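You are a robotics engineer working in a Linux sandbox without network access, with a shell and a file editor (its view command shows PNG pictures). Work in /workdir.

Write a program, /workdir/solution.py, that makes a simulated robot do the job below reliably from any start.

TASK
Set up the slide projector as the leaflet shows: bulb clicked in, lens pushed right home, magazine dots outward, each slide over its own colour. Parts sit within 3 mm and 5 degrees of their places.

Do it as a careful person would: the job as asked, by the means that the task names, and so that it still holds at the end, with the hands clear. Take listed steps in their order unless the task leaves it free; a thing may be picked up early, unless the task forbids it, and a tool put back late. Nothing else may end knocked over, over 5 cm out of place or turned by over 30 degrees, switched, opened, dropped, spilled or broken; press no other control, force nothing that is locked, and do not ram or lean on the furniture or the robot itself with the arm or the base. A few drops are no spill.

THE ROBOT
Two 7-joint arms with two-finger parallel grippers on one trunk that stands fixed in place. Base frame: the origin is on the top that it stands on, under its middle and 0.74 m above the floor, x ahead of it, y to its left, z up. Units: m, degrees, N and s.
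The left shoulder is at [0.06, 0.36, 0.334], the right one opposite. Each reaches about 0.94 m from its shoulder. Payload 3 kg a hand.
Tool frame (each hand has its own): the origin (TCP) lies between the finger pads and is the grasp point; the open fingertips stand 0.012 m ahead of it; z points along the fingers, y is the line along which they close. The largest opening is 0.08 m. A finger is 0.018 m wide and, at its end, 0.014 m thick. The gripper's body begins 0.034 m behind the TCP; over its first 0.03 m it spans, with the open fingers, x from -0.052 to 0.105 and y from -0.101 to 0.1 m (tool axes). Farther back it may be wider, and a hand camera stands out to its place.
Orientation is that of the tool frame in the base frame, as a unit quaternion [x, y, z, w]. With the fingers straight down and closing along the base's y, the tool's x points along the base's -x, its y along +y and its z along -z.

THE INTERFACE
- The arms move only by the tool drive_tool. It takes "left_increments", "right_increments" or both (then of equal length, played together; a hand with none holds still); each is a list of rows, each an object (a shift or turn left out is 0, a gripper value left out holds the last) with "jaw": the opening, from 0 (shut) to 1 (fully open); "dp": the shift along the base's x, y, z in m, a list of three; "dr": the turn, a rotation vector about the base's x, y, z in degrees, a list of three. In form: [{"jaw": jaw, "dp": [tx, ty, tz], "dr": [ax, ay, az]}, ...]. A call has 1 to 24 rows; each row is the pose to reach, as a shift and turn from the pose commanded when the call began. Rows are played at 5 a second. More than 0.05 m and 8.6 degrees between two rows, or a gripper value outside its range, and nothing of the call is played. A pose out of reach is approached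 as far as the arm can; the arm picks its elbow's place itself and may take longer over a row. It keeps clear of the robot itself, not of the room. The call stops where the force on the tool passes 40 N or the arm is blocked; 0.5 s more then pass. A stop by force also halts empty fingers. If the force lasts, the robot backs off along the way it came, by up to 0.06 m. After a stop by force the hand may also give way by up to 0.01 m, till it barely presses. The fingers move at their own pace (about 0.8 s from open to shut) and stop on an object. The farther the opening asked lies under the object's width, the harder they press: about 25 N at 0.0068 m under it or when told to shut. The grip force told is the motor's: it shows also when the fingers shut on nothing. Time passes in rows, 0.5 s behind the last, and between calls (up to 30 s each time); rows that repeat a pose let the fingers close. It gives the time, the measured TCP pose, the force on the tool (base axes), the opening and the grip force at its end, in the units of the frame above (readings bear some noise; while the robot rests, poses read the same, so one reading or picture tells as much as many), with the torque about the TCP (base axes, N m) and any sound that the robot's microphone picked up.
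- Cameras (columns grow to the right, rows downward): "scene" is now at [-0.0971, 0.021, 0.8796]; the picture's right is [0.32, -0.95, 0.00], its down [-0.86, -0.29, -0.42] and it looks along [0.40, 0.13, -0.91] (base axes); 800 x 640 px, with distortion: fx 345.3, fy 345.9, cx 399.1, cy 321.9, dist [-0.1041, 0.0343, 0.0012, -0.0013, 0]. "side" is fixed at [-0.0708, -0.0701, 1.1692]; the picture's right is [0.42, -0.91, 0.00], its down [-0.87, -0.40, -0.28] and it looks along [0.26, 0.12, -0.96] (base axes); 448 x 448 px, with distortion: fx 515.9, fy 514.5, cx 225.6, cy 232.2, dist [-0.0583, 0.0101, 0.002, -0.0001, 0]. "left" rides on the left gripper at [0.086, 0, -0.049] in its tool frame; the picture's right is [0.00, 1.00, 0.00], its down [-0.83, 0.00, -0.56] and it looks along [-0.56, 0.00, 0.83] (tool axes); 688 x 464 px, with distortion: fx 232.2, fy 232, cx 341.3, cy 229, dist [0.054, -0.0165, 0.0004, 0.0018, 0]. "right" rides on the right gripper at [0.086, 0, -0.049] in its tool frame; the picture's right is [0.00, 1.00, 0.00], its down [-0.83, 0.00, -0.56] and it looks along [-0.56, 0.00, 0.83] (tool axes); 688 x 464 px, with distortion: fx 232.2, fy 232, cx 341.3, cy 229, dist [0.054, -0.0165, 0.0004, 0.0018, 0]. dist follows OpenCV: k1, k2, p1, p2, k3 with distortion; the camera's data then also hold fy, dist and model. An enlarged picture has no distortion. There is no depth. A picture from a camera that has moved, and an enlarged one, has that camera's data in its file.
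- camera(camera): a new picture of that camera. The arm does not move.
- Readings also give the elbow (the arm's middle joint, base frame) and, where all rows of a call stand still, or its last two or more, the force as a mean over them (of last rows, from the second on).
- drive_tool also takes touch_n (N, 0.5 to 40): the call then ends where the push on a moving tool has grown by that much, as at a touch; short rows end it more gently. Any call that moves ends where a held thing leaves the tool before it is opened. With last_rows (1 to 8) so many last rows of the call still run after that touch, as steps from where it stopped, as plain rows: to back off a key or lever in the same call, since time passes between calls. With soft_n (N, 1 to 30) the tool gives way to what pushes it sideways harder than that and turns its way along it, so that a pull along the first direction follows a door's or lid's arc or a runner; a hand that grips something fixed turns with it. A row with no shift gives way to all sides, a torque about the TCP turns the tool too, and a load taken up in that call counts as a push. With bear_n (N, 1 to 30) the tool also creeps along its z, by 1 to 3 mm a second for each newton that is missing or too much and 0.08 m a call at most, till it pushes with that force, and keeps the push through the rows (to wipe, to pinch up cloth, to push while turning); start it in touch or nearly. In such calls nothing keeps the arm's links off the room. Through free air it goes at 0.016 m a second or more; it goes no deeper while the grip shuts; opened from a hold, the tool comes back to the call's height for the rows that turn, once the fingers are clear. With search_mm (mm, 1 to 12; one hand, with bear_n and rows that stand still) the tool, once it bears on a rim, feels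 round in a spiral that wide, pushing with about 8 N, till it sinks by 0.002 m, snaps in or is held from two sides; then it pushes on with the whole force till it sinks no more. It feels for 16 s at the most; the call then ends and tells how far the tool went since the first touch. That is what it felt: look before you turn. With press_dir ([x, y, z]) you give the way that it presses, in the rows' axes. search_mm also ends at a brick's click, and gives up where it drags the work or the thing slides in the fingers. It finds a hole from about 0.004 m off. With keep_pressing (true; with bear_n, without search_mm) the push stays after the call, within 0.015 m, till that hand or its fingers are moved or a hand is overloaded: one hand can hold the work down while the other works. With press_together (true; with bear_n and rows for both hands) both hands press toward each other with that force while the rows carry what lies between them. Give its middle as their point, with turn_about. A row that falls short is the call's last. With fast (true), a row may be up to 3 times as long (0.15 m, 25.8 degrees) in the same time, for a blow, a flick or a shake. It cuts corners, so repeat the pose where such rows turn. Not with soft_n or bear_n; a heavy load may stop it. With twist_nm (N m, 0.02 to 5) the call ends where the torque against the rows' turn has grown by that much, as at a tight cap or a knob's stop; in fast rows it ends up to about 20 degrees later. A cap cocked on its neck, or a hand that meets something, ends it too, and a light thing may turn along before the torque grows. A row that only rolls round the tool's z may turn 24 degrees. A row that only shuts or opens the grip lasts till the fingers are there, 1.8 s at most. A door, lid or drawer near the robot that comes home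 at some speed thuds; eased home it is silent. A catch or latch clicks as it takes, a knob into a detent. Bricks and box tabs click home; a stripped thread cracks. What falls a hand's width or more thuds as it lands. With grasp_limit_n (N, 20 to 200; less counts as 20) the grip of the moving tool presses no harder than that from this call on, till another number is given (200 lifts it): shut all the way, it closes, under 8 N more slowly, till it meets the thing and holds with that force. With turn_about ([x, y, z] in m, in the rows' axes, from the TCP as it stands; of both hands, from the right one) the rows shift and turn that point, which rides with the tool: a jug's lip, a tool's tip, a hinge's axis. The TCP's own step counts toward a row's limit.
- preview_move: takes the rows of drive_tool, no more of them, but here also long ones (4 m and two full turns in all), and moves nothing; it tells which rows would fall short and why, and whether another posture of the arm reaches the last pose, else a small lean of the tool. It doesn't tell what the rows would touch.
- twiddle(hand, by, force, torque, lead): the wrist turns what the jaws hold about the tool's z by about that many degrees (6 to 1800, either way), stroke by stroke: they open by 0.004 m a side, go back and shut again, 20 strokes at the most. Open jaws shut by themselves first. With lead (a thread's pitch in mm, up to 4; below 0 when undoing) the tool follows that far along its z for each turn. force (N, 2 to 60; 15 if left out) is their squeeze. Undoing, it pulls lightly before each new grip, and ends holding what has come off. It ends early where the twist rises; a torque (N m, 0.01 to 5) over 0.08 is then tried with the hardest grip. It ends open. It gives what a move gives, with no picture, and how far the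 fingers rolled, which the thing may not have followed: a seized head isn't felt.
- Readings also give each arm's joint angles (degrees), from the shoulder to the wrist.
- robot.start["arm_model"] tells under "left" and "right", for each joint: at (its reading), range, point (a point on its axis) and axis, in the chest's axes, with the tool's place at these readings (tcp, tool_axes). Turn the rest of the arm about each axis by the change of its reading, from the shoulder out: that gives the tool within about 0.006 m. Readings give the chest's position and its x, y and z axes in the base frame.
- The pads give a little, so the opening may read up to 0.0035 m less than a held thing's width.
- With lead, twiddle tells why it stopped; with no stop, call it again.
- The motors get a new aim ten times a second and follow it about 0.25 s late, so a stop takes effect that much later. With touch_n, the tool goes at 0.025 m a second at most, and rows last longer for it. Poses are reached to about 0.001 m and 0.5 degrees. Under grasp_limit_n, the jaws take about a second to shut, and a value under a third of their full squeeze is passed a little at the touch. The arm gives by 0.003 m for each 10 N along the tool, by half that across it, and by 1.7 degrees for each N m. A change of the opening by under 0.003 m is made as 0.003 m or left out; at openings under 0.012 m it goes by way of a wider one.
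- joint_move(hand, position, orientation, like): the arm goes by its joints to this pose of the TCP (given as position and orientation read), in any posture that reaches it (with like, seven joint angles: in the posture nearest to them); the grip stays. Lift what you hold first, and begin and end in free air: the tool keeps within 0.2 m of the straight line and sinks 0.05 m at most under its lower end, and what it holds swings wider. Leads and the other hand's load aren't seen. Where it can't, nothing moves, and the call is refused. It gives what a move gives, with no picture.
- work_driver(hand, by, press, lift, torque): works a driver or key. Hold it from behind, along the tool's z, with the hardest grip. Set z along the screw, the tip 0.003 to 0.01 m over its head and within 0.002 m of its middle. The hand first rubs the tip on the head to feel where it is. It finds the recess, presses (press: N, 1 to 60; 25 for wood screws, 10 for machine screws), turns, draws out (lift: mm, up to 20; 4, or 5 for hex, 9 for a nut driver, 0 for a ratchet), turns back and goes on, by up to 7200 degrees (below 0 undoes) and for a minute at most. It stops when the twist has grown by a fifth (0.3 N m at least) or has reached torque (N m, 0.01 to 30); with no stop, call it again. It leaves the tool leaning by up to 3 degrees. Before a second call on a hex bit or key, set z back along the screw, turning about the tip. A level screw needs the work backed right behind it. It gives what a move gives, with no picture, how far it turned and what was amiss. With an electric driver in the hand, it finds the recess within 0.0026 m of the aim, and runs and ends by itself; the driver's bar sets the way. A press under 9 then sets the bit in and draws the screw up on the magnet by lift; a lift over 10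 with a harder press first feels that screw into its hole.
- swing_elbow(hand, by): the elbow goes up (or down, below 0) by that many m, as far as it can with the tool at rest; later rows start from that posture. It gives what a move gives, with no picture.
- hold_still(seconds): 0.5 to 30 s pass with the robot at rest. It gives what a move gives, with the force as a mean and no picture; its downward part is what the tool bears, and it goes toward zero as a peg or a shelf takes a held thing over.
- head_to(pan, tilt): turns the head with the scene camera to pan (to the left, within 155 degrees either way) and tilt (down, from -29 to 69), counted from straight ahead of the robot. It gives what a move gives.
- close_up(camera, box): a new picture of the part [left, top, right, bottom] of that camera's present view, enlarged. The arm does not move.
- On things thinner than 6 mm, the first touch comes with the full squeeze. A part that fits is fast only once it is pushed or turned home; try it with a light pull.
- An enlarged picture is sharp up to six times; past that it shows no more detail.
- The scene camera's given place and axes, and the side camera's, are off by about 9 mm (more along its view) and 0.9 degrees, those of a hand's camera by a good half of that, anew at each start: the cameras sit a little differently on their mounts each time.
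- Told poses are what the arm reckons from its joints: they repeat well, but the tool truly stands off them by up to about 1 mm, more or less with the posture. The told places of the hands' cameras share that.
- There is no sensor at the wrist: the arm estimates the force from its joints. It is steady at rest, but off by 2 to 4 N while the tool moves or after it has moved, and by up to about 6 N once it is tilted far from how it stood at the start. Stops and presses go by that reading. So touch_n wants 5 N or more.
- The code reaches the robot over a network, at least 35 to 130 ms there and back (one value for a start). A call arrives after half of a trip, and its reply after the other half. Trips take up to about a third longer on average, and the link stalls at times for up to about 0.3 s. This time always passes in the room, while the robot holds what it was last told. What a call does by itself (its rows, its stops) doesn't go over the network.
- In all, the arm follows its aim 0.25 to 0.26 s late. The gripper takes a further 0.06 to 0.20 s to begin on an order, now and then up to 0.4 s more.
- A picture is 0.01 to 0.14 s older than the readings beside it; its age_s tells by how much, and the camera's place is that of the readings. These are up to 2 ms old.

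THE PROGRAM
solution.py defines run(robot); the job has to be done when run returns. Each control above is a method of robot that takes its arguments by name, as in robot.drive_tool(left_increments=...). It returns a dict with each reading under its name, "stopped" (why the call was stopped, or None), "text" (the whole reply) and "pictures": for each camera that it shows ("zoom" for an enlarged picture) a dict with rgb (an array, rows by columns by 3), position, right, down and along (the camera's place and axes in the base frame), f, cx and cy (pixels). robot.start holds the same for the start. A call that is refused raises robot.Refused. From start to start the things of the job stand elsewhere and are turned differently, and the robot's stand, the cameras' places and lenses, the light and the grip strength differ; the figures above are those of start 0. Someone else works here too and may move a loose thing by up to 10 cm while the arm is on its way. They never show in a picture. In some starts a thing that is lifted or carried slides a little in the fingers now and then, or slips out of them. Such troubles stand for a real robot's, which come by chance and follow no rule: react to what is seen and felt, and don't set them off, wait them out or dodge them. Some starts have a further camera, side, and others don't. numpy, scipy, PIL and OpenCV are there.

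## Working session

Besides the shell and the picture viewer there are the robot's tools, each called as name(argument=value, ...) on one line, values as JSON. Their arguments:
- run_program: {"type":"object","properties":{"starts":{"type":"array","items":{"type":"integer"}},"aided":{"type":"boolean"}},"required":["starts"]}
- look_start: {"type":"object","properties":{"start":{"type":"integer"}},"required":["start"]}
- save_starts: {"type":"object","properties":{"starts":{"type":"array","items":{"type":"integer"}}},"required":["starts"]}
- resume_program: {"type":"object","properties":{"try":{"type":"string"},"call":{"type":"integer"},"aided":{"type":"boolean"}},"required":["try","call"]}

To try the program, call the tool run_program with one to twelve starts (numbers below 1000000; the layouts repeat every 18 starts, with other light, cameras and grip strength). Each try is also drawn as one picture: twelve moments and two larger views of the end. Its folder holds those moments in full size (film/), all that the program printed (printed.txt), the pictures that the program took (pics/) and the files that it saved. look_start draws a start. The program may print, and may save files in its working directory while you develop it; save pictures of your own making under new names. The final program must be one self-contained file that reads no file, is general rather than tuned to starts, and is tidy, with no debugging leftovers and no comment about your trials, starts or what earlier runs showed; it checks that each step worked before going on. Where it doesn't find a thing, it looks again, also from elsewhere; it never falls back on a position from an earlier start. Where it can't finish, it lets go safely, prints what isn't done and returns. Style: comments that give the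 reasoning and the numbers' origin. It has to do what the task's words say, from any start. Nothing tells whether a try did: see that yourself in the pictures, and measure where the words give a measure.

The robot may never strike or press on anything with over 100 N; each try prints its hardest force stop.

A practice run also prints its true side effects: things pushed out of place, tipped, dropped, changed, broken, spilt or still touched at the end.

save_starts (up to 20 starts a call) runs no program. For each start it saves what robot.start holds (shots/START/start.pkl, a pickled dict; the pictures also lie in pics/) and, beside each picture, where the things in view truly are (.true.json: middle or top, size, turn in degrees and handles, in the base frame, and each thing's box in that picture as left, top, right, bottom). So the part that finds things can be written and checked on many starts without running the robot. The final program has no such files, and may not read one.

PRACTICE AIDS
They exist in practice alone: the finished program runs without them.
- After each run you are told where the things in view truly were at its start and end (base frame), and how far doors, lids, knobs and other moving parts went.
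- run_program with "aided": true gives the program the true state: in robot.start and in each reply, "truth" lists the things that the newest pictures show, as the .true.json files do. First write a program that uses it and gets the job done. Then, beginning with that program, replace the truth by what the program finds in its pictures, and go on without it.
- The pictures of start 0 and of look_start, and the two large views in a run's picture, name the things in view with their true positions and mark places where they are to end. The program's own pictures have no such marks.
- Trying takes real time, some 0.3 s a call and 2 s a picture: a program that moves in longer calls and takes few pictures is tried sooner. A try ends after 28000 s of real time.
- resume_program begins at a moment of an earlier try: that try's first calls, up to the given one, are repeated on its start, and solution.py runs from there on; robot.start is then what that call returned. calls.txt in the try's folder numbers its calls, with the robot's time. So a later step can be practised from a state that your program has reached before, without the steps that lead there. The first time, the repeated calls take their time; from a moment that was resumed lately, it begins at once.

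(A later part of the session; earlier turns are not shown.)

```bash
cd /workdir && ls && wc -l src/*.py && cat src/head.py src/kin.py src/room.py
```

```text
ba.py
dev.py
dump.py
ex.py
m_fing.py
m_parts.py
m_proj.pkl
m_proj.py
m_proj2.pkl
m_proj2.py
measure.py
mont.py
mounts.pkl
pics
rect.py
runs
s1
s2
shots
solution.py
src
start0
summ.py
t2.py
t3.py
t4.py
t5.py
t6.py
t7.py
t8.py
t9.py
t_kin.py
t_plan.py
v
x1.py
x2.py
x3.py
x4.py
  268 src/edges.py
   10 src/head.py
  147 src/kin.py
   74 src/kit.py
  126 src/parts.py
  118 src/plan.py
  125 src/rig.py
  260 src/room.py
 1128 total
import itertools
from collections import namedtuple

import cv2
import numpy as np
from scipy import ndimage
from scipy.spatial import ConvexHull
from scipy.spatial.transform import Rotation


# ---------------------------------------------------------------- small geometry
SIGNS = np.array(list(itertools.product((-1, 1), repeat=3)))  # the corners of a cube


def unit(v):
    v = np.asarray(v, float)
    return v / np.linalg.norm(v, axis=-1, keepdims=True)


def pose(p=(0, 0, 0), rot=None):
    """A 4 x 4 pose from a place and a rotation matrix."""
    T = np.eye(4)
    T[:3, 3] = p
    if rot is not None:
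        T[:3, :3] = rot
    return T


def turn(axis, degrees):
    """A pose that only turns about x, y or z."""
    return pose(rot=Rotation.from_euler(axis, degrees, degrees=True).as_matrix())


def shift(x=0.0, y=0.0, z=0.0):
    return pose((x, y, z))


def twist(v):
    """The pose for a shift v[:3] and a rotation vector v[3:] (radians)."""
    return pose(v[:3], Rotation.from_rotvec(v[3:]).as_matrix())


def inv(T):
    return pose(-T[:3, :3].T @ T[:3, 3], T[:3, :3].T)


def apply(T, points):
    return np.asarray(points) @ T[:3, :3].T + T[:3, 3]


def apart(A, B):
    """Distance (m) and angle (degrees) between two poses."""
    return (np.linalg.norm(A[:3, 3] - B[:3, 3]),
            np.degrees(Rotation.from_matrix(A[:3, :3].T @ B[:3, :3]).magnitude()))


def between(A, B, s):
    """The pose at the share s of the straight way from A to B."""
    v = Rotation.from_matrix(B[:3, :3] @ A[:3, :3].T).as_rotvec()
    return pose(A[:3, 3] + s * (B[:3, 3] - A[:3, 3]), Rotation.from_rotvec(s * v).as_matrix() @ A[:3, :3])


def yaw_of(T):
    return np.degrees(np.arctan2(T[1, 0], T[0, 0]))


# ---------------------------------------------------------------- the arms' kinematics
# Link table (a, d, alpha in degrees; Craig's convention), as the axes of arm_model give it.
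LINKS = [(0, 0.334, 0), (0, 0, -90), (0, 0.316, 90), (0.0825, 0, 90), (-0.0825, 0.384, -90), (0, 0, 90),
         (0.088, 0, 90)]
TOOL_LENGTH = 0.207  # from the sixth axis to the TCP, along the seventh
ANGLE_ZERO = np.array([0, 0, 0, 0, 0, 180, 0.0])
ANGLE_SIGN = {"right": np.array([1, 1, 1, -1, 1, -1, 1.0]), "left": np.array([-1, 1, -1, -1, -1, -1, -1.0])}
LOW = np.array([-164, -99, -164, 6, -164, -33, -209.0])
HIGH = np.array([164, 99, 164, 174, 164, 179, 119.0])
FOOT = {"left": np.array([0.06, 0.36, 0.0]), "right": np.array([0.06, -0.36, 0.0])}
OTHER = {"left": "right", "right": "left"}
FLANGE = shift(z=TOOL_LENGTH) @ turn("z", 180)


def link_frames(hand, angles):
    """Frames of the seven links and of the tool, (n, 8, 4, 4), for n rows of joint readings."""
    q = np.radians(np.atleast_2d(angles) * ANGLE_SIGN[hand] + ANGLE_ZERO)
    out = np.zeros((len(q), 8, 4, 4))
    T = pose(FOOT[hand])
    for i, (a, d, alpha) in enumerate(LINKS):
        c, s = np.cos(q[:, i]), np.sin(q[:, i])
        ca, sa = np.cos(np.radians(alpha)), np.sin(np.radians(alpha))
        A = np.zeros((len(q), 4, 4))
        A[:, 0, 0], A[:, 0, 1], A[:, 0, 3] = c, -s, a
        A[:, 1, 0], A[:, 1, 1], A[:, 1, 2], A[:, 1, 3] = s * ca, c * ca, -sa, -sa * d
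        A[:, 2, 0], A[:, 2, 1], A[:, 2, 2], A[:, 2, 3] = s * sa, c * sa, ca, ca * d
        A[:, 3, 3] = 1
        T = out[:, i] = T @ A
    out[:, 7] = T @ FLANGE
    return out


def tool_pose(hand, angles):
    return link_frames(hand, angles)[0, 7]


def postures(hand, T, step=4.0):
    """All joint readings that put the tool at T, in closed form for a grid of the last joint's angle."""
    a7 = np.arange(LOW[6] + 1, HIGH[6], step)
    q7 = np.radians(a7 * ANGLE_SIGN[hand][6])
    F7 = T @ inv(FLANGE)
    z7 = F7[:3, 2]
    x6 = np.outer(np.cos(q7), F7[:3, 0]) - np.outer(np.sin(q7), F7[:3, 1])
    y6 = -z7
    z6 = np.cross(x6, y6)
    w = F7[:3, 3] - LINKS[6][0] * x6 - FOOT[hand] - [0, 0, LINKS[0][1]]  # shoulder to wrist
    upper, fore, offset = LINKS[2][1], LINKS[4][1], LINKS[3][0]
    l1, l2 = np.hypot(upper, offset), np.hypot(fore, offset)
    reach = np.linalg.norm(w, axis=1)
    with np.errstate(invalid="ignore", divide="ignore"):
        inner = np.arccos((l1 ** 2 + l2 ** 2 - reach ** 2) / (2 * l1 * l2))
        q4 = inner - np.pi - np.arctan2(offset, upper) - np.arctan2(offset, fore)
        # The wrist seen from the shoulder, in the fourth link's plane: along its x and along the forearm.
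        wx = -offset + offset * np.cos(q4) + upper * np.sin(q4)
        wy = fore - offset * np.sin(q4) + upper * np.cos(q4)
        u, v = (w * x6).sum(1), w @ y6
        phase, swing = np.arctan2(u, v), np.arccos(wy / np.hypot(u, v))
        found = []
        for branch in (1, -1):
            q6 = (phase + branch * swing + np.pi / 2) % (2 * np.pi) - np.pi / 2
            z5 = np.sin(q6)[:, None] * x6 + np.cos(q6)[:, None] * y6
            x5 = np.cos(q6)[:, None] * x6 - np.sin(q6)[:, None] * y6
            x4 = (w - wy[:, None] * z5) / wx[:, None]
            z4 = np.cross(x4, z5)
            q5 = np.arctan2(-(x5 * z4).sum(1), (x5 * x4).sum(1))
            x3 = np.cos(q4)[:, None] * x4 - np.sin(q4)[:, None] * z5
            z3 = np.sin(q4)[:, None] * x4 + np.cos(q4)[:, None] * z5
            for side in (1, -1):
                q2 = side * np.arccos(np.clip(z3[:, 2], -1, 1))
                q1 = np.arctan2(side * z3[:, 1], side * z3[:, 0])
                z2 = np.stack([-np.sin(q1), np.cos(q1), 0 * q1], 1)
                q3 = np.arctan2((x3 * z2).sum(1), (x3 * np.cross(z2, z3)).sum(1))
                q = np.degrees(np.stack([q1, q2, q3, q4, q5, q6, q7], 1))
                found.append((q - ANGLE_ZERO) * ANGLE_SIGN[hand])
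        found = np.vstack(found)
        return found[((found > LOW) & (found < HIGH)).all(1)]


def follow(hand, angles, T):
    """Where the least joint motion takes each posture when the tool goes to T; NaN where it doesn't get there."""
    angles = np.array(angles, float, ndmin=2)
    for _ in range(7):
        F = link_frames(hand, angles)
        axes, tool = F[:, :7, :3, 2] * ANGLE_SIGN[hand][:, None], F[:, 7]
        J = np.concatenate([np.cross(axes, tool[:, None, :3, 3] - F[:, :7, :3, 3]), axes], -1)
        error = np.hstack([T[:3, 3] - tool[:, :3, 3],
                           Rotation.from_matrix(T[:3, :3] @ tool[:, :3, :3].transpose(0, 2, 1)).as_rotvec()])
        step = J @ np.linalg.solve(J.transpose(0, 2, 1) @ J + 1e-5 * np.eye(6), error[..., None])
        angles += np.clip(np.degrees(step[..., 0]), -20, 20)
    angles[np.abs(error).max(1) > 0.001] = np.nan
    return angles


# ---------------------------------------------------------------- what may collide
def box(x0, x1, y0, y1, z0, z1):
    """A box from its limits in mm, as (pose, half sizes in m)."""
    low, high = np.array([x0, y0, z0]) / 1000, np.array([x1, y1, z1]) / 1000
    return pose((low + high) / 2), np.abs(high - low) / 2


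def placed(T, boxes):
    return [(T @ B, half) for B, half in boxes]


def stacked(boxes):
    return np.array([B for B, _ in boxes]), np.array([half for _, half in boxes])


def chain(*balls):
    """Balls (x, y, z, radius in mm) strung 35 mm apart at most along the given ones."""
    balls = np.array(balls, float)
    out = [balls[:1]]
    for a, b in zip(balls, balls[1:]):
        n = int(np.ceil(np.linalg.norm(b[:3] - a[:3]) / 35))
        out.append(a + np.arange(1, n + 1)[:, None] / n * (b - a))
    return np.vstack(out) / 1000


# The arm's hull, link by link in the frames of link_frames, measured in pictures of the arm.
LINK_BALLS = [chain((0, 0, -170, 58), (0, -25, -85, 60), (0, -72, 0, 60)),
              chain((0, 0, 72, 60), (0, -85, 25, 60), (0, -170, 0, 58)),
              chain((0, 0, -115, 58), (10, 10, -60, 60), (82, 55, 0, 58)),
              chain((0, 0, 55, 58), (-72, 60, 10, 60), (-82, 110, 0, 58)),
              chain((0, 0, -245, 58), (0, 12, -195, 58), (0, 72, -130, 36), (0, 88, -60, 36), (0, 76, 0, 54)),
              chain((0, 0, 5, 54), (88, 28, 0, 54), (88, -15, 0, 48)),
              chain((0, 0, 72, 47))]
BALLS = np.vstack(LINK_BALLS)
BALL_LINK = np.concatenate([np.full(len(b), i) for i, b in enumerate(LINK_BALLS)])
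# What stands still of the robot: the arms' feet, and the head's pole with its plate.
FRAME_BALLS = np.vstack([chain((0, 0, 0, 72), (0, 0, 50, 68), (0, 0, 141, 56)) + np.append(foot, 0)
                         for foot in FOOT.values()] + [chain((0, 0, 15, 58)), chain((-12, 0, 100, 28), (-150, 0, 950, 34))])
FRAME_BOXES = [box(-130, 72, -30, 30, 40, 105)] + [
    part for foot in FOOT.values() for part in placed(pose(foot), [
        box(-140, 40, -92, 92, 0, 14), box(-130, 25, -66, 66, 0, 75), box(-110, 0, -48, 48, 0, 110)])]
# Body, rear block, camera, its bracket and the wrist's handle, in the tool frame.
HAND_BOXES = [box(-22, 22, -102, 102, -112, -34), box(-53, -22, -46, 46, -86, -44), box(72, 106, -15, 15, -82, -41),
              box(22, 80, -8, 8, -102, -64), box(-30, 30, -95, 95, -148, -112)]


def hand_boxes(width):
    """The hand with its fingers at this opening (m); a finger's shank bends outward behind the pad."""
    w = width * 500
    return HAND_BOXES + [box(-x, x, s * (w + y0), s * (w + y1), z0, z1) for s in (1, -1) for x, y0, y1, z0, z1
                         in ((9, 0, 14.4, -6, 12), (9.5, 8, 21, -15, -6), (10.5, 10, 27, -34, -15))]


def arm_balls(frames):
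    """Centres of the hull's balls, (n, balls, 3)."""
    F = frames[:, BALL_LINK]
    return np.einsum("nbij,bj->nbi", F[..., :3, :3], BALLS[:, :3]) + F[..., :3, 3]


def ball_gap(centres, radii, others):
    """Least gap between moving balls (n, b, 3) and balls (x, y, z, r), which are fixed or move too."""
    others = np.broadcast_to(others, (len(centres),) + others.shape[-2:])
    d2 = ((centres ** 2).sum(-1)[:, :, None] + (others[..., :3] ** 2).sum(-1)[:, None]
          - 2 * centres @ others[..., :3].transpose(0, 2, 1))
    return (np.sqrt(np.maximum(d2, 0)) - radii[:, None] - others[:, None, :, 3]).min((1, 2))


def ball_box_gap(centres, radii, frames, halves):
    """Least gap between balls (n or 1, b, 3) and boxes (n or 1, k, 4, 4)."""
    local = (centres[:, None] - frames[:, :, None, :3, 3]) @ frames[:, :, :3, :3]
    out = np.abs(local) - halves[:, None]
    depth = np.minimum(np.maximum(np.maximum(out[..., 0], out[..., 1]), out[..., 2]), 0)
    out = np.maximum(out, 0)
    return (np.sqrt(np.einsum("nkbi,nkbi->nkb", out, out)) + depth - radii).min((1, 2))


def box_gap(moving, moving_halves, fixed, fixed_halves, enough=0.06):
    """Least gap between moving boxes (n, k, 4, 4) and fixed ones, by separating axes, told up to `enough`."""
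    offset = np.einsum("mji,nkmj->nkmi", fixed[:, :3, :3], moving[:, :, None, :3, 3] - fixed[:, :3, 3])
    rough = (np.linalg.norm(np.maximum(np.abs(offset) - fixed_halves, 0), axis=-1)
             - np.linalg.norm(moving_halves, axis=1)[:, None])
    n, k, m = np.nonzero(rough < enough)
    gap = np.full(len(moving), enough)
    if len(n):
        t, a, b = offset[n, k, m], fixed_halves[m], moving_halves[k]
        C = fixed[m, :3, :3].transpose(0, 2, 1) @ moving[n, k, :3, :3]
        A = np.abs(C)
        best = np.maximum((np.abs(t) - a - np.einsum("pij,pj->pi", A, b)).max(1),
                          (np.abs(np.einsum("pi,pij->pj", t, C)) - b - np.einsum("pi,pij->pj", a, A)).max(1))
        i1, i2 = [1, 2, 0], [2, 0, 1]
        across = (np.abs(t[:, i2, None] * C[:, i1] - t[:, i1, None] * C[:, i2])
                  - a[:, i1, None] * A[:, i2] - a[:, i2, None] * A[:, i1]
                  - b[:, None, i1] * A[:, :, i2] - b[:, None, i2] * A[:, :, i1])
        length = np.sqrt(np.maximum(1 - C ** 2, 1e-9))
        best = np.maximum(best, np.where(length > 0.1, across / length, -1).max((1, 2)))
        np.minimum.at(gap, n, best)
    return gap


def corners(boxes):
    """The eight corners of each box, in one list."""
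    return np.vstack([apply(T, SIGNS * half) for T, half in boxes])


class Space:
    """The room, the robot's frame and the resting arm, as one moving arm meets them."""

    def __init__(self, hand, boxes, other_angles, other_boxes):
        self.hand = hand
        self.room = stacked(FRAME_BOXES + list(boxes))
        frames = link_frames(OTHER[hand], other_angles)
        self.fixed = np.vstack([FRAME_BALLS, np.column_stack([arm_balls(frames)[0], BALLS[:, 3]])])
        self.other_tool = stacked(placed(frames[0, 7], other_boxes))

    def tool_gap(self, tools, hull):
        """Gap to the room's things, and height over the table, of the hand's boxes at tool poses (n, 4, 4)."""
        boxes, halves = stacked(hull)
        boxes = tools[:, None] @ boxes
        low = (boxes[..., 2, 3] - (np.abs(boxes[..., 2, :3]) * halves).sum(-1)).min(1)
        gap = np.minimum(box_gap(boxes, halves, *self.room),
                         ball_box_gap(FRAME_BALLS[None, :, :3], FRAME_BALLS[:, 3], boxes, halves))
        return gap, low

    def link_gaps(self, angles, hull):
        """Gap of the links to the room, and of the arm and hand to the robot's two arms."""
        frames = link_frames(self.hand, angles)
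        centres, radii = arm_balls(frames), BALLS[:, 3]
        boxes, halves = stacked(hull)
        boxes = frames[:, 7, None] @ boxes
        far, inner, fore = BALL_LINK >= 2, BALL_LINK <= 3, BALL_LINK == 4
        outer = np.arange(len(BALLS)) >= np.argmax(fore) + 3  # the forearm's root always lies near the upper arm
        room = np.minimum(ball_box_gap(centres[:, far], radii[far], self.room[0][None], self.room[1]),
                          (centres[:, far, 2] - radii[far]).min(1))
        own = np.concatenate([centres, np.broadcast_to(radii[:, None], centres.shape[:2] + (1,))], -1)
        other = self.fixed[len(FRAME_BALLS):]
        robot = np.min([ball_gap(centres[:, far], radii[far], self.fixed),
                        ball_gap(centres[:, outer], radii[outer], own[:, BALL_LINK <= 1]),
                        ball_box_gap(centres[:, far], radii[far], self.other_tool[0][None], self.other_tool[1]),
                        ball_box_gap(other[None, :, :3], other[:, 3], boxes, halves),
                        ball_box_gap(centres[:, inner], radii[inner], boxes, halves),
                        # The hand's corner may come near the forearm beside it; the joints' ranges allow for that.
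                        ball_box_gap(centres[:, fore], radii[fore], boxes, halves) + 0.015], 0)
        return room, robot

    def gaps(self, angles, hull):
        """For each posture the least gap to the room and to the robot."""
        room, robot = self.link_gaps(angles, hull)
        tools = link_frames(self.hand, angles)[:, 7]
        boxes, halves = stacked(hull)
        return np.array([np.min([room, *self.tool_gap(tools, hull)], 0),
                         np.minimum(robot, box_gap(tools[:, None] @ boxes, halves, *self.other_tool))])

    def best_posture(self, ways, hull, near=None, limit=np.inf):
        """The cheapest of several ways for the tool, and the posture to begin it in: (cost, index, angles).

        A way is (cost, tool poses). A posture costs for its twist, for joints near their limits and for narrow
        gaps, all along the way. The index is None if no way costs less than the limit.
        """
        found = []
        for index, (cost, poses) in enumerate(ways):
            start = postures(self.hand, poses[-1]) if cost < limit else []
            if not len(start):
                continue
            line = [start[np.argsort(strain(start))[:40:2]]]
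            for T in poses[-2::-1]:
                ahead = follow(self.hand, line[-1], T)
                line = [q[np.isfinite(ahead[:, 0])] for q in line + [ahead]]
                if not len(line[0]):
                    break
            line = np.stack(line[::-1], 1)
            costs = cost + strain(line).max(1) + (np.abs(np.diff(line, axis=1)).max((1, 2), initial=0) / 50) ** 2
            if near is not None:
                costs += np.abs(line[:, 0] - near).max(1) / 150
            found += [(c, index, q) for c, q in zip(costs, line) if c < limit]
        found.sort(key=lambda entry: entry[0])
        best = (limit, None, None)
        for first in range(0, min(len(found), 240), 12):
            batch = [entry for entry in found[first:first + 12] if entry[0] < best[0]]
            if not batch:
                break
            gaps = np.array(self.link_gaps(np.vstack([line[[0, -1]] for _, _, line in batch]), hull))
            for (cost, index, line), (room, robot) in zip(batch, gaps.reshape(2, -1, 2).min(2).T):
                cost += narrowness(room, 0.012, 0.05) + narrowness(robot, 0.006, 0.04)
                if cost < best[0]:
                    best = (cost, index, line[0])
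        return best

    def route(self, start, goal, hull):
        """Corners of a way in joint space that keeps clear (less so only near an end that isn't), or None."""
        ends = np.array([start, goal])
        end_gaps = self.gaps(ends, hull)

        def free(a, b):
            line = a + np.linspace(0, 1, int(np.abs(b - a).max() / 3) + 2)[:, None] * (b - a)
            # From each end's own gap, the demand grows by half a millimetre for each degree travelled.
            away = np.abs(line[:, None] - ends).max(-1) * 0.0005
            need = np.minimum((end_gaps[:, None] - 0.002 + away).min(-1), [[0.03], [0.02]])
            return all((self.gaps(line[i], hull) >= need[:, i]).all() for i in (np.s_[::-5], np.s_[:]))

        def shortened(way):
            kept, i = [], 0
            while i < len(way) - 1:
                i = next(j for j in range(len(way) - 1, i, -1) if j == i + 1 or free(way[i], way[j]))
                kept.append(way[i])
            return kept

        if free(start, goal):
            return [goal]
        # Grow a tree from each end. Their first branches go straight up, which mostly does it.
        trees = [([start], [-1]), ([goal], [-1])]
        for nodes, parents in trees:
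            for _ in range(3):
                above = follow(self.hand, nodes[-1], shift(z=0.06) @ tool_pose(self.hand, nodes[-1]))[0]
                if ((above > LOW + 3) & (above < HIGH - 3)).all() and free(nodes[-1], above):
                    parents.append(len(nodes) - 1)
                    nodes.append(above)
        pairs = sorted(itertools.product(range(len(trees[0][0])), range(len(trees[1][0]))), key=sum)[1:]
        rng = np.random.default_rng(0)
        for attempt in range(800):
            if not pairs:
                side = attempt % 2
                (nodes, parents), (far_nodes, _) = trees[side], trees[1 - side]
                centre = start + rng.random() * (goal - start)
                aim = centre + rng.random() * (EASY - centre) + rng.normal(size=7) * (15 + attempt * 0.1)
                aim = np.clip(aim, LOW + 6, HIGH - 6)
                i = int(np.argmin(np.linalg.norm(np.array(nodes) - aim, axis=1)))
                new = nodes[i] + (aim - nodes[i]) * min(1, rng.uniform(15, 60) / np.abs(aim - nodes[i]).max())
                if not free(nodes[i], new):
                    continue
                nodes.append(new)
                parents.append(i)
                j = int(np.argmin(np.linalg.norm(np.array(far_nodes) - new, axis=1)))
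                pairs = [(j, len(nodes) - 1) if side else (len(nodes) - 1, j)]
            pair = pairs.pop(0)
            if free(trees[0][0][pair[0]], trees[1][0][pair[1]]):
                halves = []
                for (nodes, parents), i in zip(trees, pair):
                    halves.append([nodes[i]])
                    while parents[i] >= 0:
                        i = parents[i]
                        halves[-1].append(nodes[i])
                return shortened(halves[0][::-1] + halves[1])
        return None


EASY = np.array([0, -15, 0, 125, 0, 70, -45.0])  # elbow up, wrist straight, the last joint in mid range


def strain(angles):
    """What a posture costs: its twist from the easy one, and joints within 25 degrees of a limit."""
    margin = np.minimum(angles - LOW, HIGH - angles)
    cost = (((angles - EASY) / [110, 120, 70, 200, 70, 150, 300]) ** 2 + (np.maximum(25 - margin, 0) / 13) ** 2).sum(-1)
    return np.where(margin.min(-1) < 3, np.inf, cost)


def narrowness(gap, least, ample):
    """What a gap costs: nothing if it is ample, 3 if it is the least that will do."""
    return np.inf if gap < least else 3 * (max(ample - gap, 0) / (ample - least)) ** 2
```

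```bash
cd /workdir && cat src/edges.py src/parts.py
```

```text
# ---------------------------------------------------------------- fitting a part's edges to pictures
class Shape:
    """A part as the camera sees it: points on its edges, and convex solids that hide what lies behind.

    Each point has the edge's direction, the normals of the two faces that meet there, a radius if the edge
    is rounded, and a tone. A rounded edge, and a cylinder's flank, show only as an outline. The tone says
    how the part differs from whatever lies beyond its outline (see Shot.channels); 0 stands for unknown.
    All sizes are given in mm.
    """

    def __init__(self, spacing=2.0):
        self.spacing, self.rows, self.solids = spacing, [], []

    def edge(self, points, along, normal1, normal2, radius=0.0, tone=(0, 0, 0), outline=False):
        points = np.atleast_2d(points) / 1000
        for side in (1, -1) if radius else (0,):
            columns = [along, normal1, normal2, tone, [radius / 1000, side, outline]]
            self.rows.append(np.hstack([points] + [np.broadcast_to(c, points.shape) for c in columns]))

    def line(self, a, b, *args, **kwargs):
        a, b = np.array(a, float), np.array(b, float)
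        n = max(1, int(round(np.linalg.norm(b - a) / self.spacing)))
        self.edge(a + (np.arange(n)[:, None] + 0.5) / n * (b - a), unit(b - a), *args, **kwargs)

    def solid(self, corners):
        planes = ConvexHull(np.array(corners, float) / 1000).equations
        self.solids.append(np.unique(planes.round(7), axis=0))

    def block(self, x0, x1, y0, y1, z0, z1, radius=0.0, edges=True, **kwargs):
        low, high = np.minimum([x0, y0, z0], [x1, y1, z1]), np.maximum([x0, y0, z0], [x1, y1, z1])
        middle, half = (low + high) / 2, (high - low) / 2 - radius
        self.solid([middle + s * (half + radius * axis) for s in SIGNS for axis in np.eye(3)])
        for i, j, k in ((0, 1, 2), (1, 2, 0), (2, 0, 1)) if edges else ():
            for s in SIGNS[SIGNS[:, i] < 0]:
                n1, n2 = np.eye(3)[j] * s[j], np.eye(3)[k] * s[k]
                a = middle + s * half
                self.line(a, a + 2 * half * np.eye(3)[i], n1, n2, radius, **kwargs)

    def bar(self, section, start, end, axes, ends=True, **kwargs):
        """A convex section (a, b) drawn out from start to end; axes names the axes of a, b and the length."""
        A = np.eye(3)[["xyz".index(c) for c in axes]]
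        section = np.array(section, float)
        self.solid([np.append(p, c) @ A for p in section for c in (start, end)])
        sides = np.roll(section, -1, 0) - section
        normals = unit(sides[:, ::-1] * [1, -1])
        normals *= np.sign((normals * (section - section.mean(0))).sum(1))[:, None]
        normals = np.column_stack([normals, np.zeros(len(section))]) @ A
        for i, p in enumerate(section):
            self.line(np.append(p, start) @ A, np.append(p, end) @ A, normals[i - 1], normals[i], **kwargs)
            for c, way in ((start, np.sign(start - end)), (end, np.sign(end - start))) if ends else ():
                self.line(np.append(p, c) @ A, np.append(p + sides[i], c) @ A, normals[i], way * A[2], **kwargs)

    def ring(self, centre, axis, r, at, normal1, normal2, radius=0.0, **kwargs):
        """A circular edge about an axis; the normals are (outward, along the axis)."""
        u, v, w = np.roll(np.eye(3), -"xyz".index(axis) - 1, 0)
        angle = np.linspace(0, 2 * np.pi, max(8, int(2 * np.pi * r / self.spacing)), endpoint=False)[:, None]
        out = np.cos(angle) * u + np.sin(angle) * v
        n1, n2 = (unit(n[0] * out + n[1] * w) for n in (normal1, normal2))
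        self.edge(centre + at * w + r * out, np.cross(w, out), n1, n2, radius, **kwargs)
        return centre + at * w + r * out

    def drum(self, centre, axis, r, start, end, rims=(True, True), flanks=True, hides=True, **kwargs):
        u, v, w = np.roll(np.eye(3), -"xyz".index(axis) - 1, 0)
        centre = np.array(centre, float)
        if hides:
            self.solid([centre + c * w + r * (np.cos(a) * u + np.sin(a) * v)
                        for a in np.arange(16) * np.pi / 8 for c in (start, end)])
        if flanks:
            self.line(centre + start * w, centre + end * w, [0, 0, 0], [0, 0, 0], r, **kwargs)
        for shown, at, way in zip(rims, (start, end), (-1, 1)):
            if shown:
                self.ring(centre, axis, r, at, (1, 0), (0, way), **kwargs)

    def seen_from(self, eye):
        """Edge points as seen from eye, their directions, outward normals and tones, and which of them show."""
        rows = np.vstack(self.rows)
        points, along, n1, n2, tone = (rows[:, i:i + 3] for i in range(0, 15, 3))
        radius, side, outline = rows[:, 15:].T
        view = eye - points
        across = view - (view * along).sum(1)[:, None] * along
        distance = np.maximum(np.linalg.norm(across, axis=1), 1e-6)
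        across /= distance[:, None]
        lean = np.minimum(radius / distance, 1)[:, None]
        out = lean * across + np.sqrt(1 - lean ** 2) * side[:, None] * np.cross(along, across)
        front1, front2 = (n1 * view).sum(1) > 0, (n2 * view).sum(1) > 0
        rounded = radius > 0
        shows = np.where(rounded, ((out * n1).sum(1) >= 0) & ((out * n2).sum(1) >= 0),
                         np.where(outline > 0, front1 != front2, front1 | front2))
        shows &= distance > 0.25 * np.linalg.norm(view, axis=1)  # an edge seen end-on tells nothing
        points = points + radius[:, None] * out
        shows[shows] = ~hidden(points[shows], eye, self.solids)
        tone = tone * (rounded | (front1 != front2))[:, None]
        return points, along, np.where(rounded[:, None], out, n1 + n2), tone, shows


def hidden(points, eye, solids, skin=0.0003):
    """Which points have a convex solid between them and the eye; a solid's skin doesn't hide."""
    out = np.zeros(len(points), bool)
    for planes in solids:
        here = points @ planes[:, :3].T + planes[:, 3] + skin
        there = planes[:, :3] @ eye + planes[:, 3] + skin
        with np.errstate(divide="ignore", invalid="ignore"):
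            cross = here / (here - there)
        enter = np.where(here > 0, np.where(there > 0, 2, cross), 0).max(1)
        leave = np.where((there > 0) & (here <= 0), cross, 1).min(1)
        out |= enter < leave
    return out


def box_solids(boxes):
    """Boxes as convex solids."""
    return [np.column_stack([n, -n @ T[:3, 3] - np.tile(half, 2)])
            for T, half in boxes for n in [np.vstack([T[:3, :3].T, -T[:3, :3].T])]]


def told_pose(picture):
    axes = np.array([picture["right"], picture["down"], picture["along"]], float).T
    return pose(picture["position"], Rotation.from_matrix(axes).as_matrix())


class Shot:
    """An enlarged picture (these have no distortion) and where it was taken from."""

    def __init__(self, picture, T):
        self.pose = T
        self.rgb = np.asarray(picture["rgb"])
        self.f, self.centre = picture["f"], np.array([picture["cx"], picture["cy"]])
        self.size = np.array(self.rgb.shape[1::-1])
        self.screens, self.balls = [], np.zeros((0, 4))  # the robot's own parts, which may be in the way
        r, g, b = np.moveaxis(np.log(cv2.GaussianBlur(self.rgb.astype(np.float32), (0, 0), 0.8) + 30), -1, 0)
        # Brightness, warmth and greenness. Shade changes only the first, so the two others weigh more.
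        self.channels = np.dstack([(r + g + b) / 3, (r - b) * 1.2, (g - (r + b) / 2) * 1.5])

    @property
    def eye(self):
        return self.pose[:3, 3]

    def project(self, points):
        local = apply(inv(self.pose), points)
        return local[..., :2] / np.maximum(local[..., 2:], 1e-4) * self.f + self.centre

    def rays(self, pixels):
        xy = (np.asarray(pixels, float) - self.centre) / self.f
        return np.concatenate([xy, np.ones_like(xy[..., :1])], -1) @ self.pose[:3, :3].T

    def on_level(self, pixels, z):
        """Where the pixels' rays meet the level z."""
        rays = self.rays(pixels)
        return self.eye + rays * ((z - self.eye[2]) / np.minimum(rays[..., 2], -1e-3))[..., None]

    def sees(self, points, screens=(), border=4):
        pixels = self.project(points)
        ok = ((pixels > border) & (pixels < self.size - 1 - border)).all(1)
        ok[ok] = ~hidden(points[ok], self.eye, self.screens + list(screens))
        if len(self.balls):
            way = points - self.eye
            to_ball = self.balls[:, :3] - self.eye
            s = np.clip(way @ to_ball.T / (way ** 2).sum(1)[:, None], 0, 1)
            miss = np.linalg.norm(s[..., None] * way[:, None] - to_ball, axis=-1)
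            ok &= (miss > self.balls[:, 3]).all(1)
        return ok

    def sample(self, image, pixels):
        flat = pixels.reshape(-1, pixels.shape[-2], 2).astype(np.float32)
        values = cv2.remap(image, flat[..., 0], flat[..., 1], cv2.INTER_LINEAR, borderMode=cv2.BORDER_REPLICATE)
        return values.reshape(pixels.shape[:-1] + image.shape[2:])


class Marks:
    """For each visible edge point of a posed shape: the picture's best edges across it, within `reach` (m)."""

    def __init__(self, shape, T, shot, reach, screens=(), most=900):
        points, along, outward, tone, shows = shape.seen_from(apply(inv(T), shot.eye))
        self.expected = shows.sum()
        shows[shows] = shot.sees(apply(T, points[shows]), screens)
        self.index = np.nonzero(shows)[0]
        if len(self.index) > most:
            self.index = self.index[np.linspace(0, len(self.index) - 1, most).astype(int)]
        self.shot, self.points, self.share = shot, points[self.index], shows.sum() / max(self.expected, 1)
        along, outward, tone = along[self.index], outward[self.index], tone[self.index]
        self.pixels = shot.project(apply(T, self.points))
        if not len(self.index):
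            return
        tangent = unit(shot.project(apply(T, self.points + 1e-4 * along)) - self.pixels + 1e-12)
        self.normal = tangent[:, ::-1] * [1, -1]
        beyond = shot.project(apply(T, self.points + 1e-4 * outward)) - self.pixels
        self.normal *= np.where((beyond * self.normal).sum(1) < 0, -1, 1)[:, None]
        self.scale = shot.f / np.median(apply(inv(shot.pose) @ T, self.points)[:, 2])  # pixels for a metre
        n = int(np.ceil(max(reach * self.scale, 3))) + 2
        across = self.pixels[:, None] + np.arange(-n, n + 1)[:, None] * self.normal[:, None]
        profile = np.mean([shot.sample(shot.channels, across + s * tangent[:, None]) for s in range(-4, 5, 2)], 0)
        step = profile[:, :-2] - profile[:, 2:]
        slope = np.linalg.norm(step, axis=-1)
        left, middle, right = slope[:, :-2], slope[:, 1:-1], slope[:, 2:]
        # Any clear edge counts about the same; a step of 0.06 (a few grey levels) counts half.
        strength = np.where((middle > left) & (middle >= right), middle ** 2 / (middle ** 2 + 0.06 ** 2), 0)
        strength *= np.where((step[:, 1:-1] * tone[:, None]).sum(-1) < 0, 0.1, 1)
        offset = np.arange(-n + 2, n - 1) + 0.5 * (left - right) / np.minimum(left - 2 * middle + right, -1e-9)
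        best = np.argsort(-strength, 1)[:, :6]
        self.strength = np.take_along_axis(strength, best, 1)
        self.offset = np.where(self.strength > 0, np.take_along_axis(offset, best, 1), 1e3)

    def shifts(self, T):
        """How far each point moves across its edge, in pixels, if the part stands at T."""
        return ((self.shot.project(apply(T, self.points)) - self.pixels) * self.normal).sum(1)

    def slopes(self, T, axes):
        """The points' shifts for each metre along, and radian about, these axes (a pose in the shape's frame)."""
        return np.stack([self.shifts(T @ axes @ twist(d * 1e-6) @ inv(axes)) * 1e6 for d in np.eye(6)], 1)

    def width(self, blur):
        return max(blur * self.scale, 0.8)

    def agreement(self, shifts, blur):
        """For each point, 0 to 1: how well an edge of the picture lies within about `blur` (m) of it."""
        return self.strength / (1 + ((self.offset - shifts[..., None]) / self.width(blur)) ** 2) ** 2


def fit(shape, T, shots, spread, reach, screens=(), axes=None, blur=0.00025):
    """Move a shape until its edges lie on the pictures' edges.

    spread is how far the true pose may be from T, in m and degrees, along and about the given axes (a pose;
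    the base's axes through the shape's origin if left out); reach is how far the edges are sought. Gives the
    pose, the share of the visible edge points that found an edge there, and the share that was in view.
    """
    spread = np.append(spread[:3], np.radians(spread[3:])) + 1e-7
    prior = pose(T[:3, 3]) if axes is None else axes
    axes = inv(T) @ prior
    rng = np.random.default_rng(0)

    def departure(T):
        D = inv(prior) @ T @ axes
        return np.append(D[:3, 3], Rotation.from_matrix(D[:3, :3]).as_rotvec())

    for stage in range(4):
        marks = [m for m in (Marks(shape, T, s, reach, screens) for s in shots) if len(m.index) >= 8]
        if not marks:
            return T, 0.0, 0.0
        slopes = [m.slopes(T, axes) for m in marks]
        count = sum(len(m.index) for m in marks)
        move, start = np.zeros(6), departure(T)
        if stage == 0 and reach > 0.001:
            # Parallel edges make false fits, so try many poses at once and close in on the best few.
            leverage = np.sqrt(np.mean(np.vstack([(J / m.scale) ** 2 for J, m in zip(slopes, marks)]), 0))
            step, kept = np.minimum(spread, 0.4 * reach / (leverage + 1e-9)), np.zeros((1, 6))
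            for narrow in (1, 0.45, 0.2, 0.1):
                tries = np.vstack([kept, kept[rng.integers(len(kept), size=500)] + rng.normal(size=(500, 6)) * step * narrow])
                score = sum(m.agreement((tries @ J.T).astype(np.float32), max(reach * narrow * 0.25, blur)).max(-1).sum(-1)
                            for J, m in zip(slopes, marks)) / count
                kept = tries[np.argsort(0.002 * (((tries + start) / spread) ** 2).sum(1) - score)[:12]]
            move = kept[0]
        for width in (2.5, 2, 1.5, 1, 1, 1) if stage < 2 else (1, 1, 1):
            H, g = np.diag(spread ** -2.0), -(move + start) / spread ** 2
            for J, m in zip(slopes, marks):
                shifts = J @ move
                w = m.agreement(shifts, blur * width)
                pull = (w * (m.offset - shifts[:, None])).sum(1) / (w.sum(1) + 1e-9)
                # Neighbouring points err alike, so ten of them count as one measurement.
                w = w.max(1) / m.width(blur) ** 2 * 0.1
                H += (J.T * w) @ J
                g += J.T @ (w * pull)
            move = move + np.linalg.solve(H, g)
        T = T @ axes @ twist(move) @ inv(axes)
        reach = max(reach / 3, 4 * blur)
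    found = sum(m.agreement(J @ move, 2 * blur).max(1).sum() for J, m in zip(slopes, marks)) / count
    return T, found, max(m.share for m in marks)


# ---------------------------------------------------------------- the parts
# All sizes are in mm. They were measured by fitting these edge models to enlarged pictures.
X, Y, Z = np.eye(3)
O = np.zeros(3)
DARK, WARM, COOL = (-1, 0, 0), (0, 1, 0), (0, -1, 0)  # tones, against the wood


def fingers_shape(width):
    """The fingers' clearest lines as the hand's own camera sees them, in the tool frame."""
    s = Shape(0.7)
    for side in (1, -1):
        for a, b in (((9, 9.3, -5), (9, 9.3, 7)), ((9, 14.26, -5), (9, 14.15, 7)), ((9, 1.5, 9.5), (9, 12.5, 9.5)),
                     ((-9, 1.5, -5.4), (-9, 6.5, -5.4)), ((8, 7.96, -6), (-8, 7.96, -6)),
                     ((9.2, 16.08, -7), (9.2, 24.5, -20)), ((9.2, 8.58, -7), (9.2, 15.4, -18)),
                     ((-9.2, 8.6, -7), (-9.2, 14.5, -18))):
            s.line(*((np.array([a, b]) + Y * width * 500) * [1, side, 1]), X, X)
    return s


AXIS_Y, AXIS_Z = 42, 84  # the projector's optical axis, in its frame: x toward the lens, z up from the table
SOCKET_X, CONDENSER_X, FILTER_X, TRAY_Y = -93, -54, -18, -54
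PITCH = 22  # of the magazine's slots and dots


def projector_shape():
    s = Shape()
    s.block(-125, 125, -95, 95, -10, 50, 6)
    s.block(-113, 3, AXIS_Y - 36, AXIS_Y + 36, 47, 58.2, 2.5)
    s.block(-113, 3, AXIS_Y - 36, AXIS_Y + 36, 50, 51, outline=True)
    socket = np.array([SOCKET_X, AXIS_Y, 0])
    s.drum(socket, "z", 13, 58, 70, hides=False)
    s.drum(socket, "z", 13, 58, 66.5, rims=(False, False), flanks=False)
    s.ring(socket, "z", 8.2, 70, (0, 1), (-1, 1))
    for side in (1, -1):
        for x, half in ((CONDENSER_X, 8.4), (FILTER_X, 5.9)):
            back = [(30.5, 58), (30.5, 83.8), (28.6, 83.8), (26.4, 80.4), (26.4, 58)]
            s.bar([(AXIS_Y + side * y, z) for y, z in back], x - half, x + half, "yzx")
            for way in (1, -1):
                cheek = [(0, 58), (0, 83.8), (0.8, 83.8), (3, 80.4), (3, 58)]
                s.bar([(x + way * (half - d), z) for d, z in cheek], AXIS_Y + side * 20.2, AXIS_Y + side * 26.4, "xzy")
        wall = [(0, 50), (0, 59), (2.2, 59), (4.1, 56.6), (4.1, 50)]
        s.bar([(side * (64 - d), z) for d, z in wall], TRAY_Y - 34.2, TRAY_Y + 34.2, "xzy")
        s.bar([(TRAY_Y + side * (34.2 - d), z) for d, z in wall], -60, 60, "yzx", ends=False)
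    s.block(14, 36, AXIS_Y - 34, AXIS_Y + 34, 45, 118, 3)
    s.block(13.7, 15, AXIS_Y - 17, AXIS_Y + 17, 72, 96)
    barrel = np.array([0, AXIS_Y, AXIS_Z])
    s.drum(barrel, "x", 24.5, 36, 78, rims=(False, True), hides=False)
    s.drum(barrel, "x", 24.5, 36, 73.5, rims=(False, False), flanks=False)
    s.ring(barrel, "x", 20.5, 78, (0, 1), (-1, 1))
    s.ring(barrel, "x", 18.5, 76, (-1, 1), (-1, 0))
    return s


PROJECTOR_BOXES = ([box(-125, 125, -95, 95, 0, 50), box(-113, 3, 6, 78, 50, 58), box(-106, -80, 29, 55, 58, 70),
                    box(14, 36, 8, 76, 50, 118), box(36, 78, 17.5, 66.5, 50, 100), box(36, 78, 26, 58, 100, 108.5),
                    box(-64, 64, -88.2, -84, 50, 59), box(-64, 64, -24, -19.8, 50, 59),
                    box(-64, -60, -84, -24, 50, 59), box(60, 64, -84, -24, 50, 59)]
                   + [box(x - half, x + half, AXIS_Y + side * 20, AXIS_Y + side * 30.5, 58, 84)
                      for x, half in ((CONDENSER_X, 8.4), (FILTER_X, 5.9)) for side in (1, -1)])


def bulb_shape():
    """Along z: base, flange, glass, cap."""
    s = Shape(1.0)
    s.drum(O, "z", 7.8, -27.6, -17.6, rims=(True, False))
    s.ring(O, "z", 6.9, -28.5, (0, -1), (1, -1))
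    s.drum(O, "z", 12.2, -17.6, -12.6)
    s.drum(O, "z", 13.9, -8, 20, rims=(False, False), tone=COOL)
    s.ring(O, "z", 13.9, 18.2, (1, 0), (1, 0))
    s.ring(O, "z", 7, 20, (1, 0), (0, 1), 6.8, tone=COOL)
    return s


def lens_shape():
    """Along z: the tube, then the ribbed ring with the glass in its end."""
    s = Shape(1.5)
    s.drum(O, "z", 18, -34.5, 4)
    s.ring(O, "z", 16.5, -36, (0, -1), (1, -1))
    s.drum(O, "z", 22.8, 4, 35.8)
    s.ring(O, "z", 17.8, 35.8, (0, 1), (0, 1))
    return s


def plate_shape(thickness, side, rounding, glass=0.0):
    """A square plate, x across it."""
    s = Shape(1.0)
    s.block(-thickness / 2, thickness / 2, -side / 2, side / 2, -side / 2, side / 2, rounding)
    for way in (1, -1) if glass else ():
        s.ring(O, "x", glass, way * thickness / 2, (0, way), (0, way))
    return s


def cover_shape():
    s = Shape()
    s.block(-62, 62, -40, 40, 0, 78)
    s.block(-25, 25, -7, 7, 73, 96, 2.5)
    return s


def magazine_shape():
    """The dots are on its -y side."""
    s = Shape()
    for k in range(-2, 4):
        back, front = max((k - 1) * PITCH + 2, -59), min(k * PITCH - 2, 59)
        top = ([(back, 26), (back + 2, 28)] if k > -2 else [(back, 28)]) + (
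            [(front - 2, 28), (front, 26)] if k < 3 else [(front, 28)])
        s.bar([(back, 0)] + top + [(front, 0)], -26.2, 26.2, "xzy", ends=False)
    for side in (1, -1):
        s.bar([(side * y, z) for y, z in ((29, 0), (29, 28), (27.6, 28), (26.2, 26.2), (26.2, 0))], -59, 59, "yzx")
    return s


def block_shape(*blocks):
    s = Shape(3.0)
    for limits in blocks:
        s.block(*limits)
    return s


def leaflet_shape():
    """A card folded to a roof, the printed side toward -y."""
    s = Shape(6.0)
    s.bar([(-96.5, 0), (52, 265), (96.5, 0)], -210, 210, "yzx")
    return s
```

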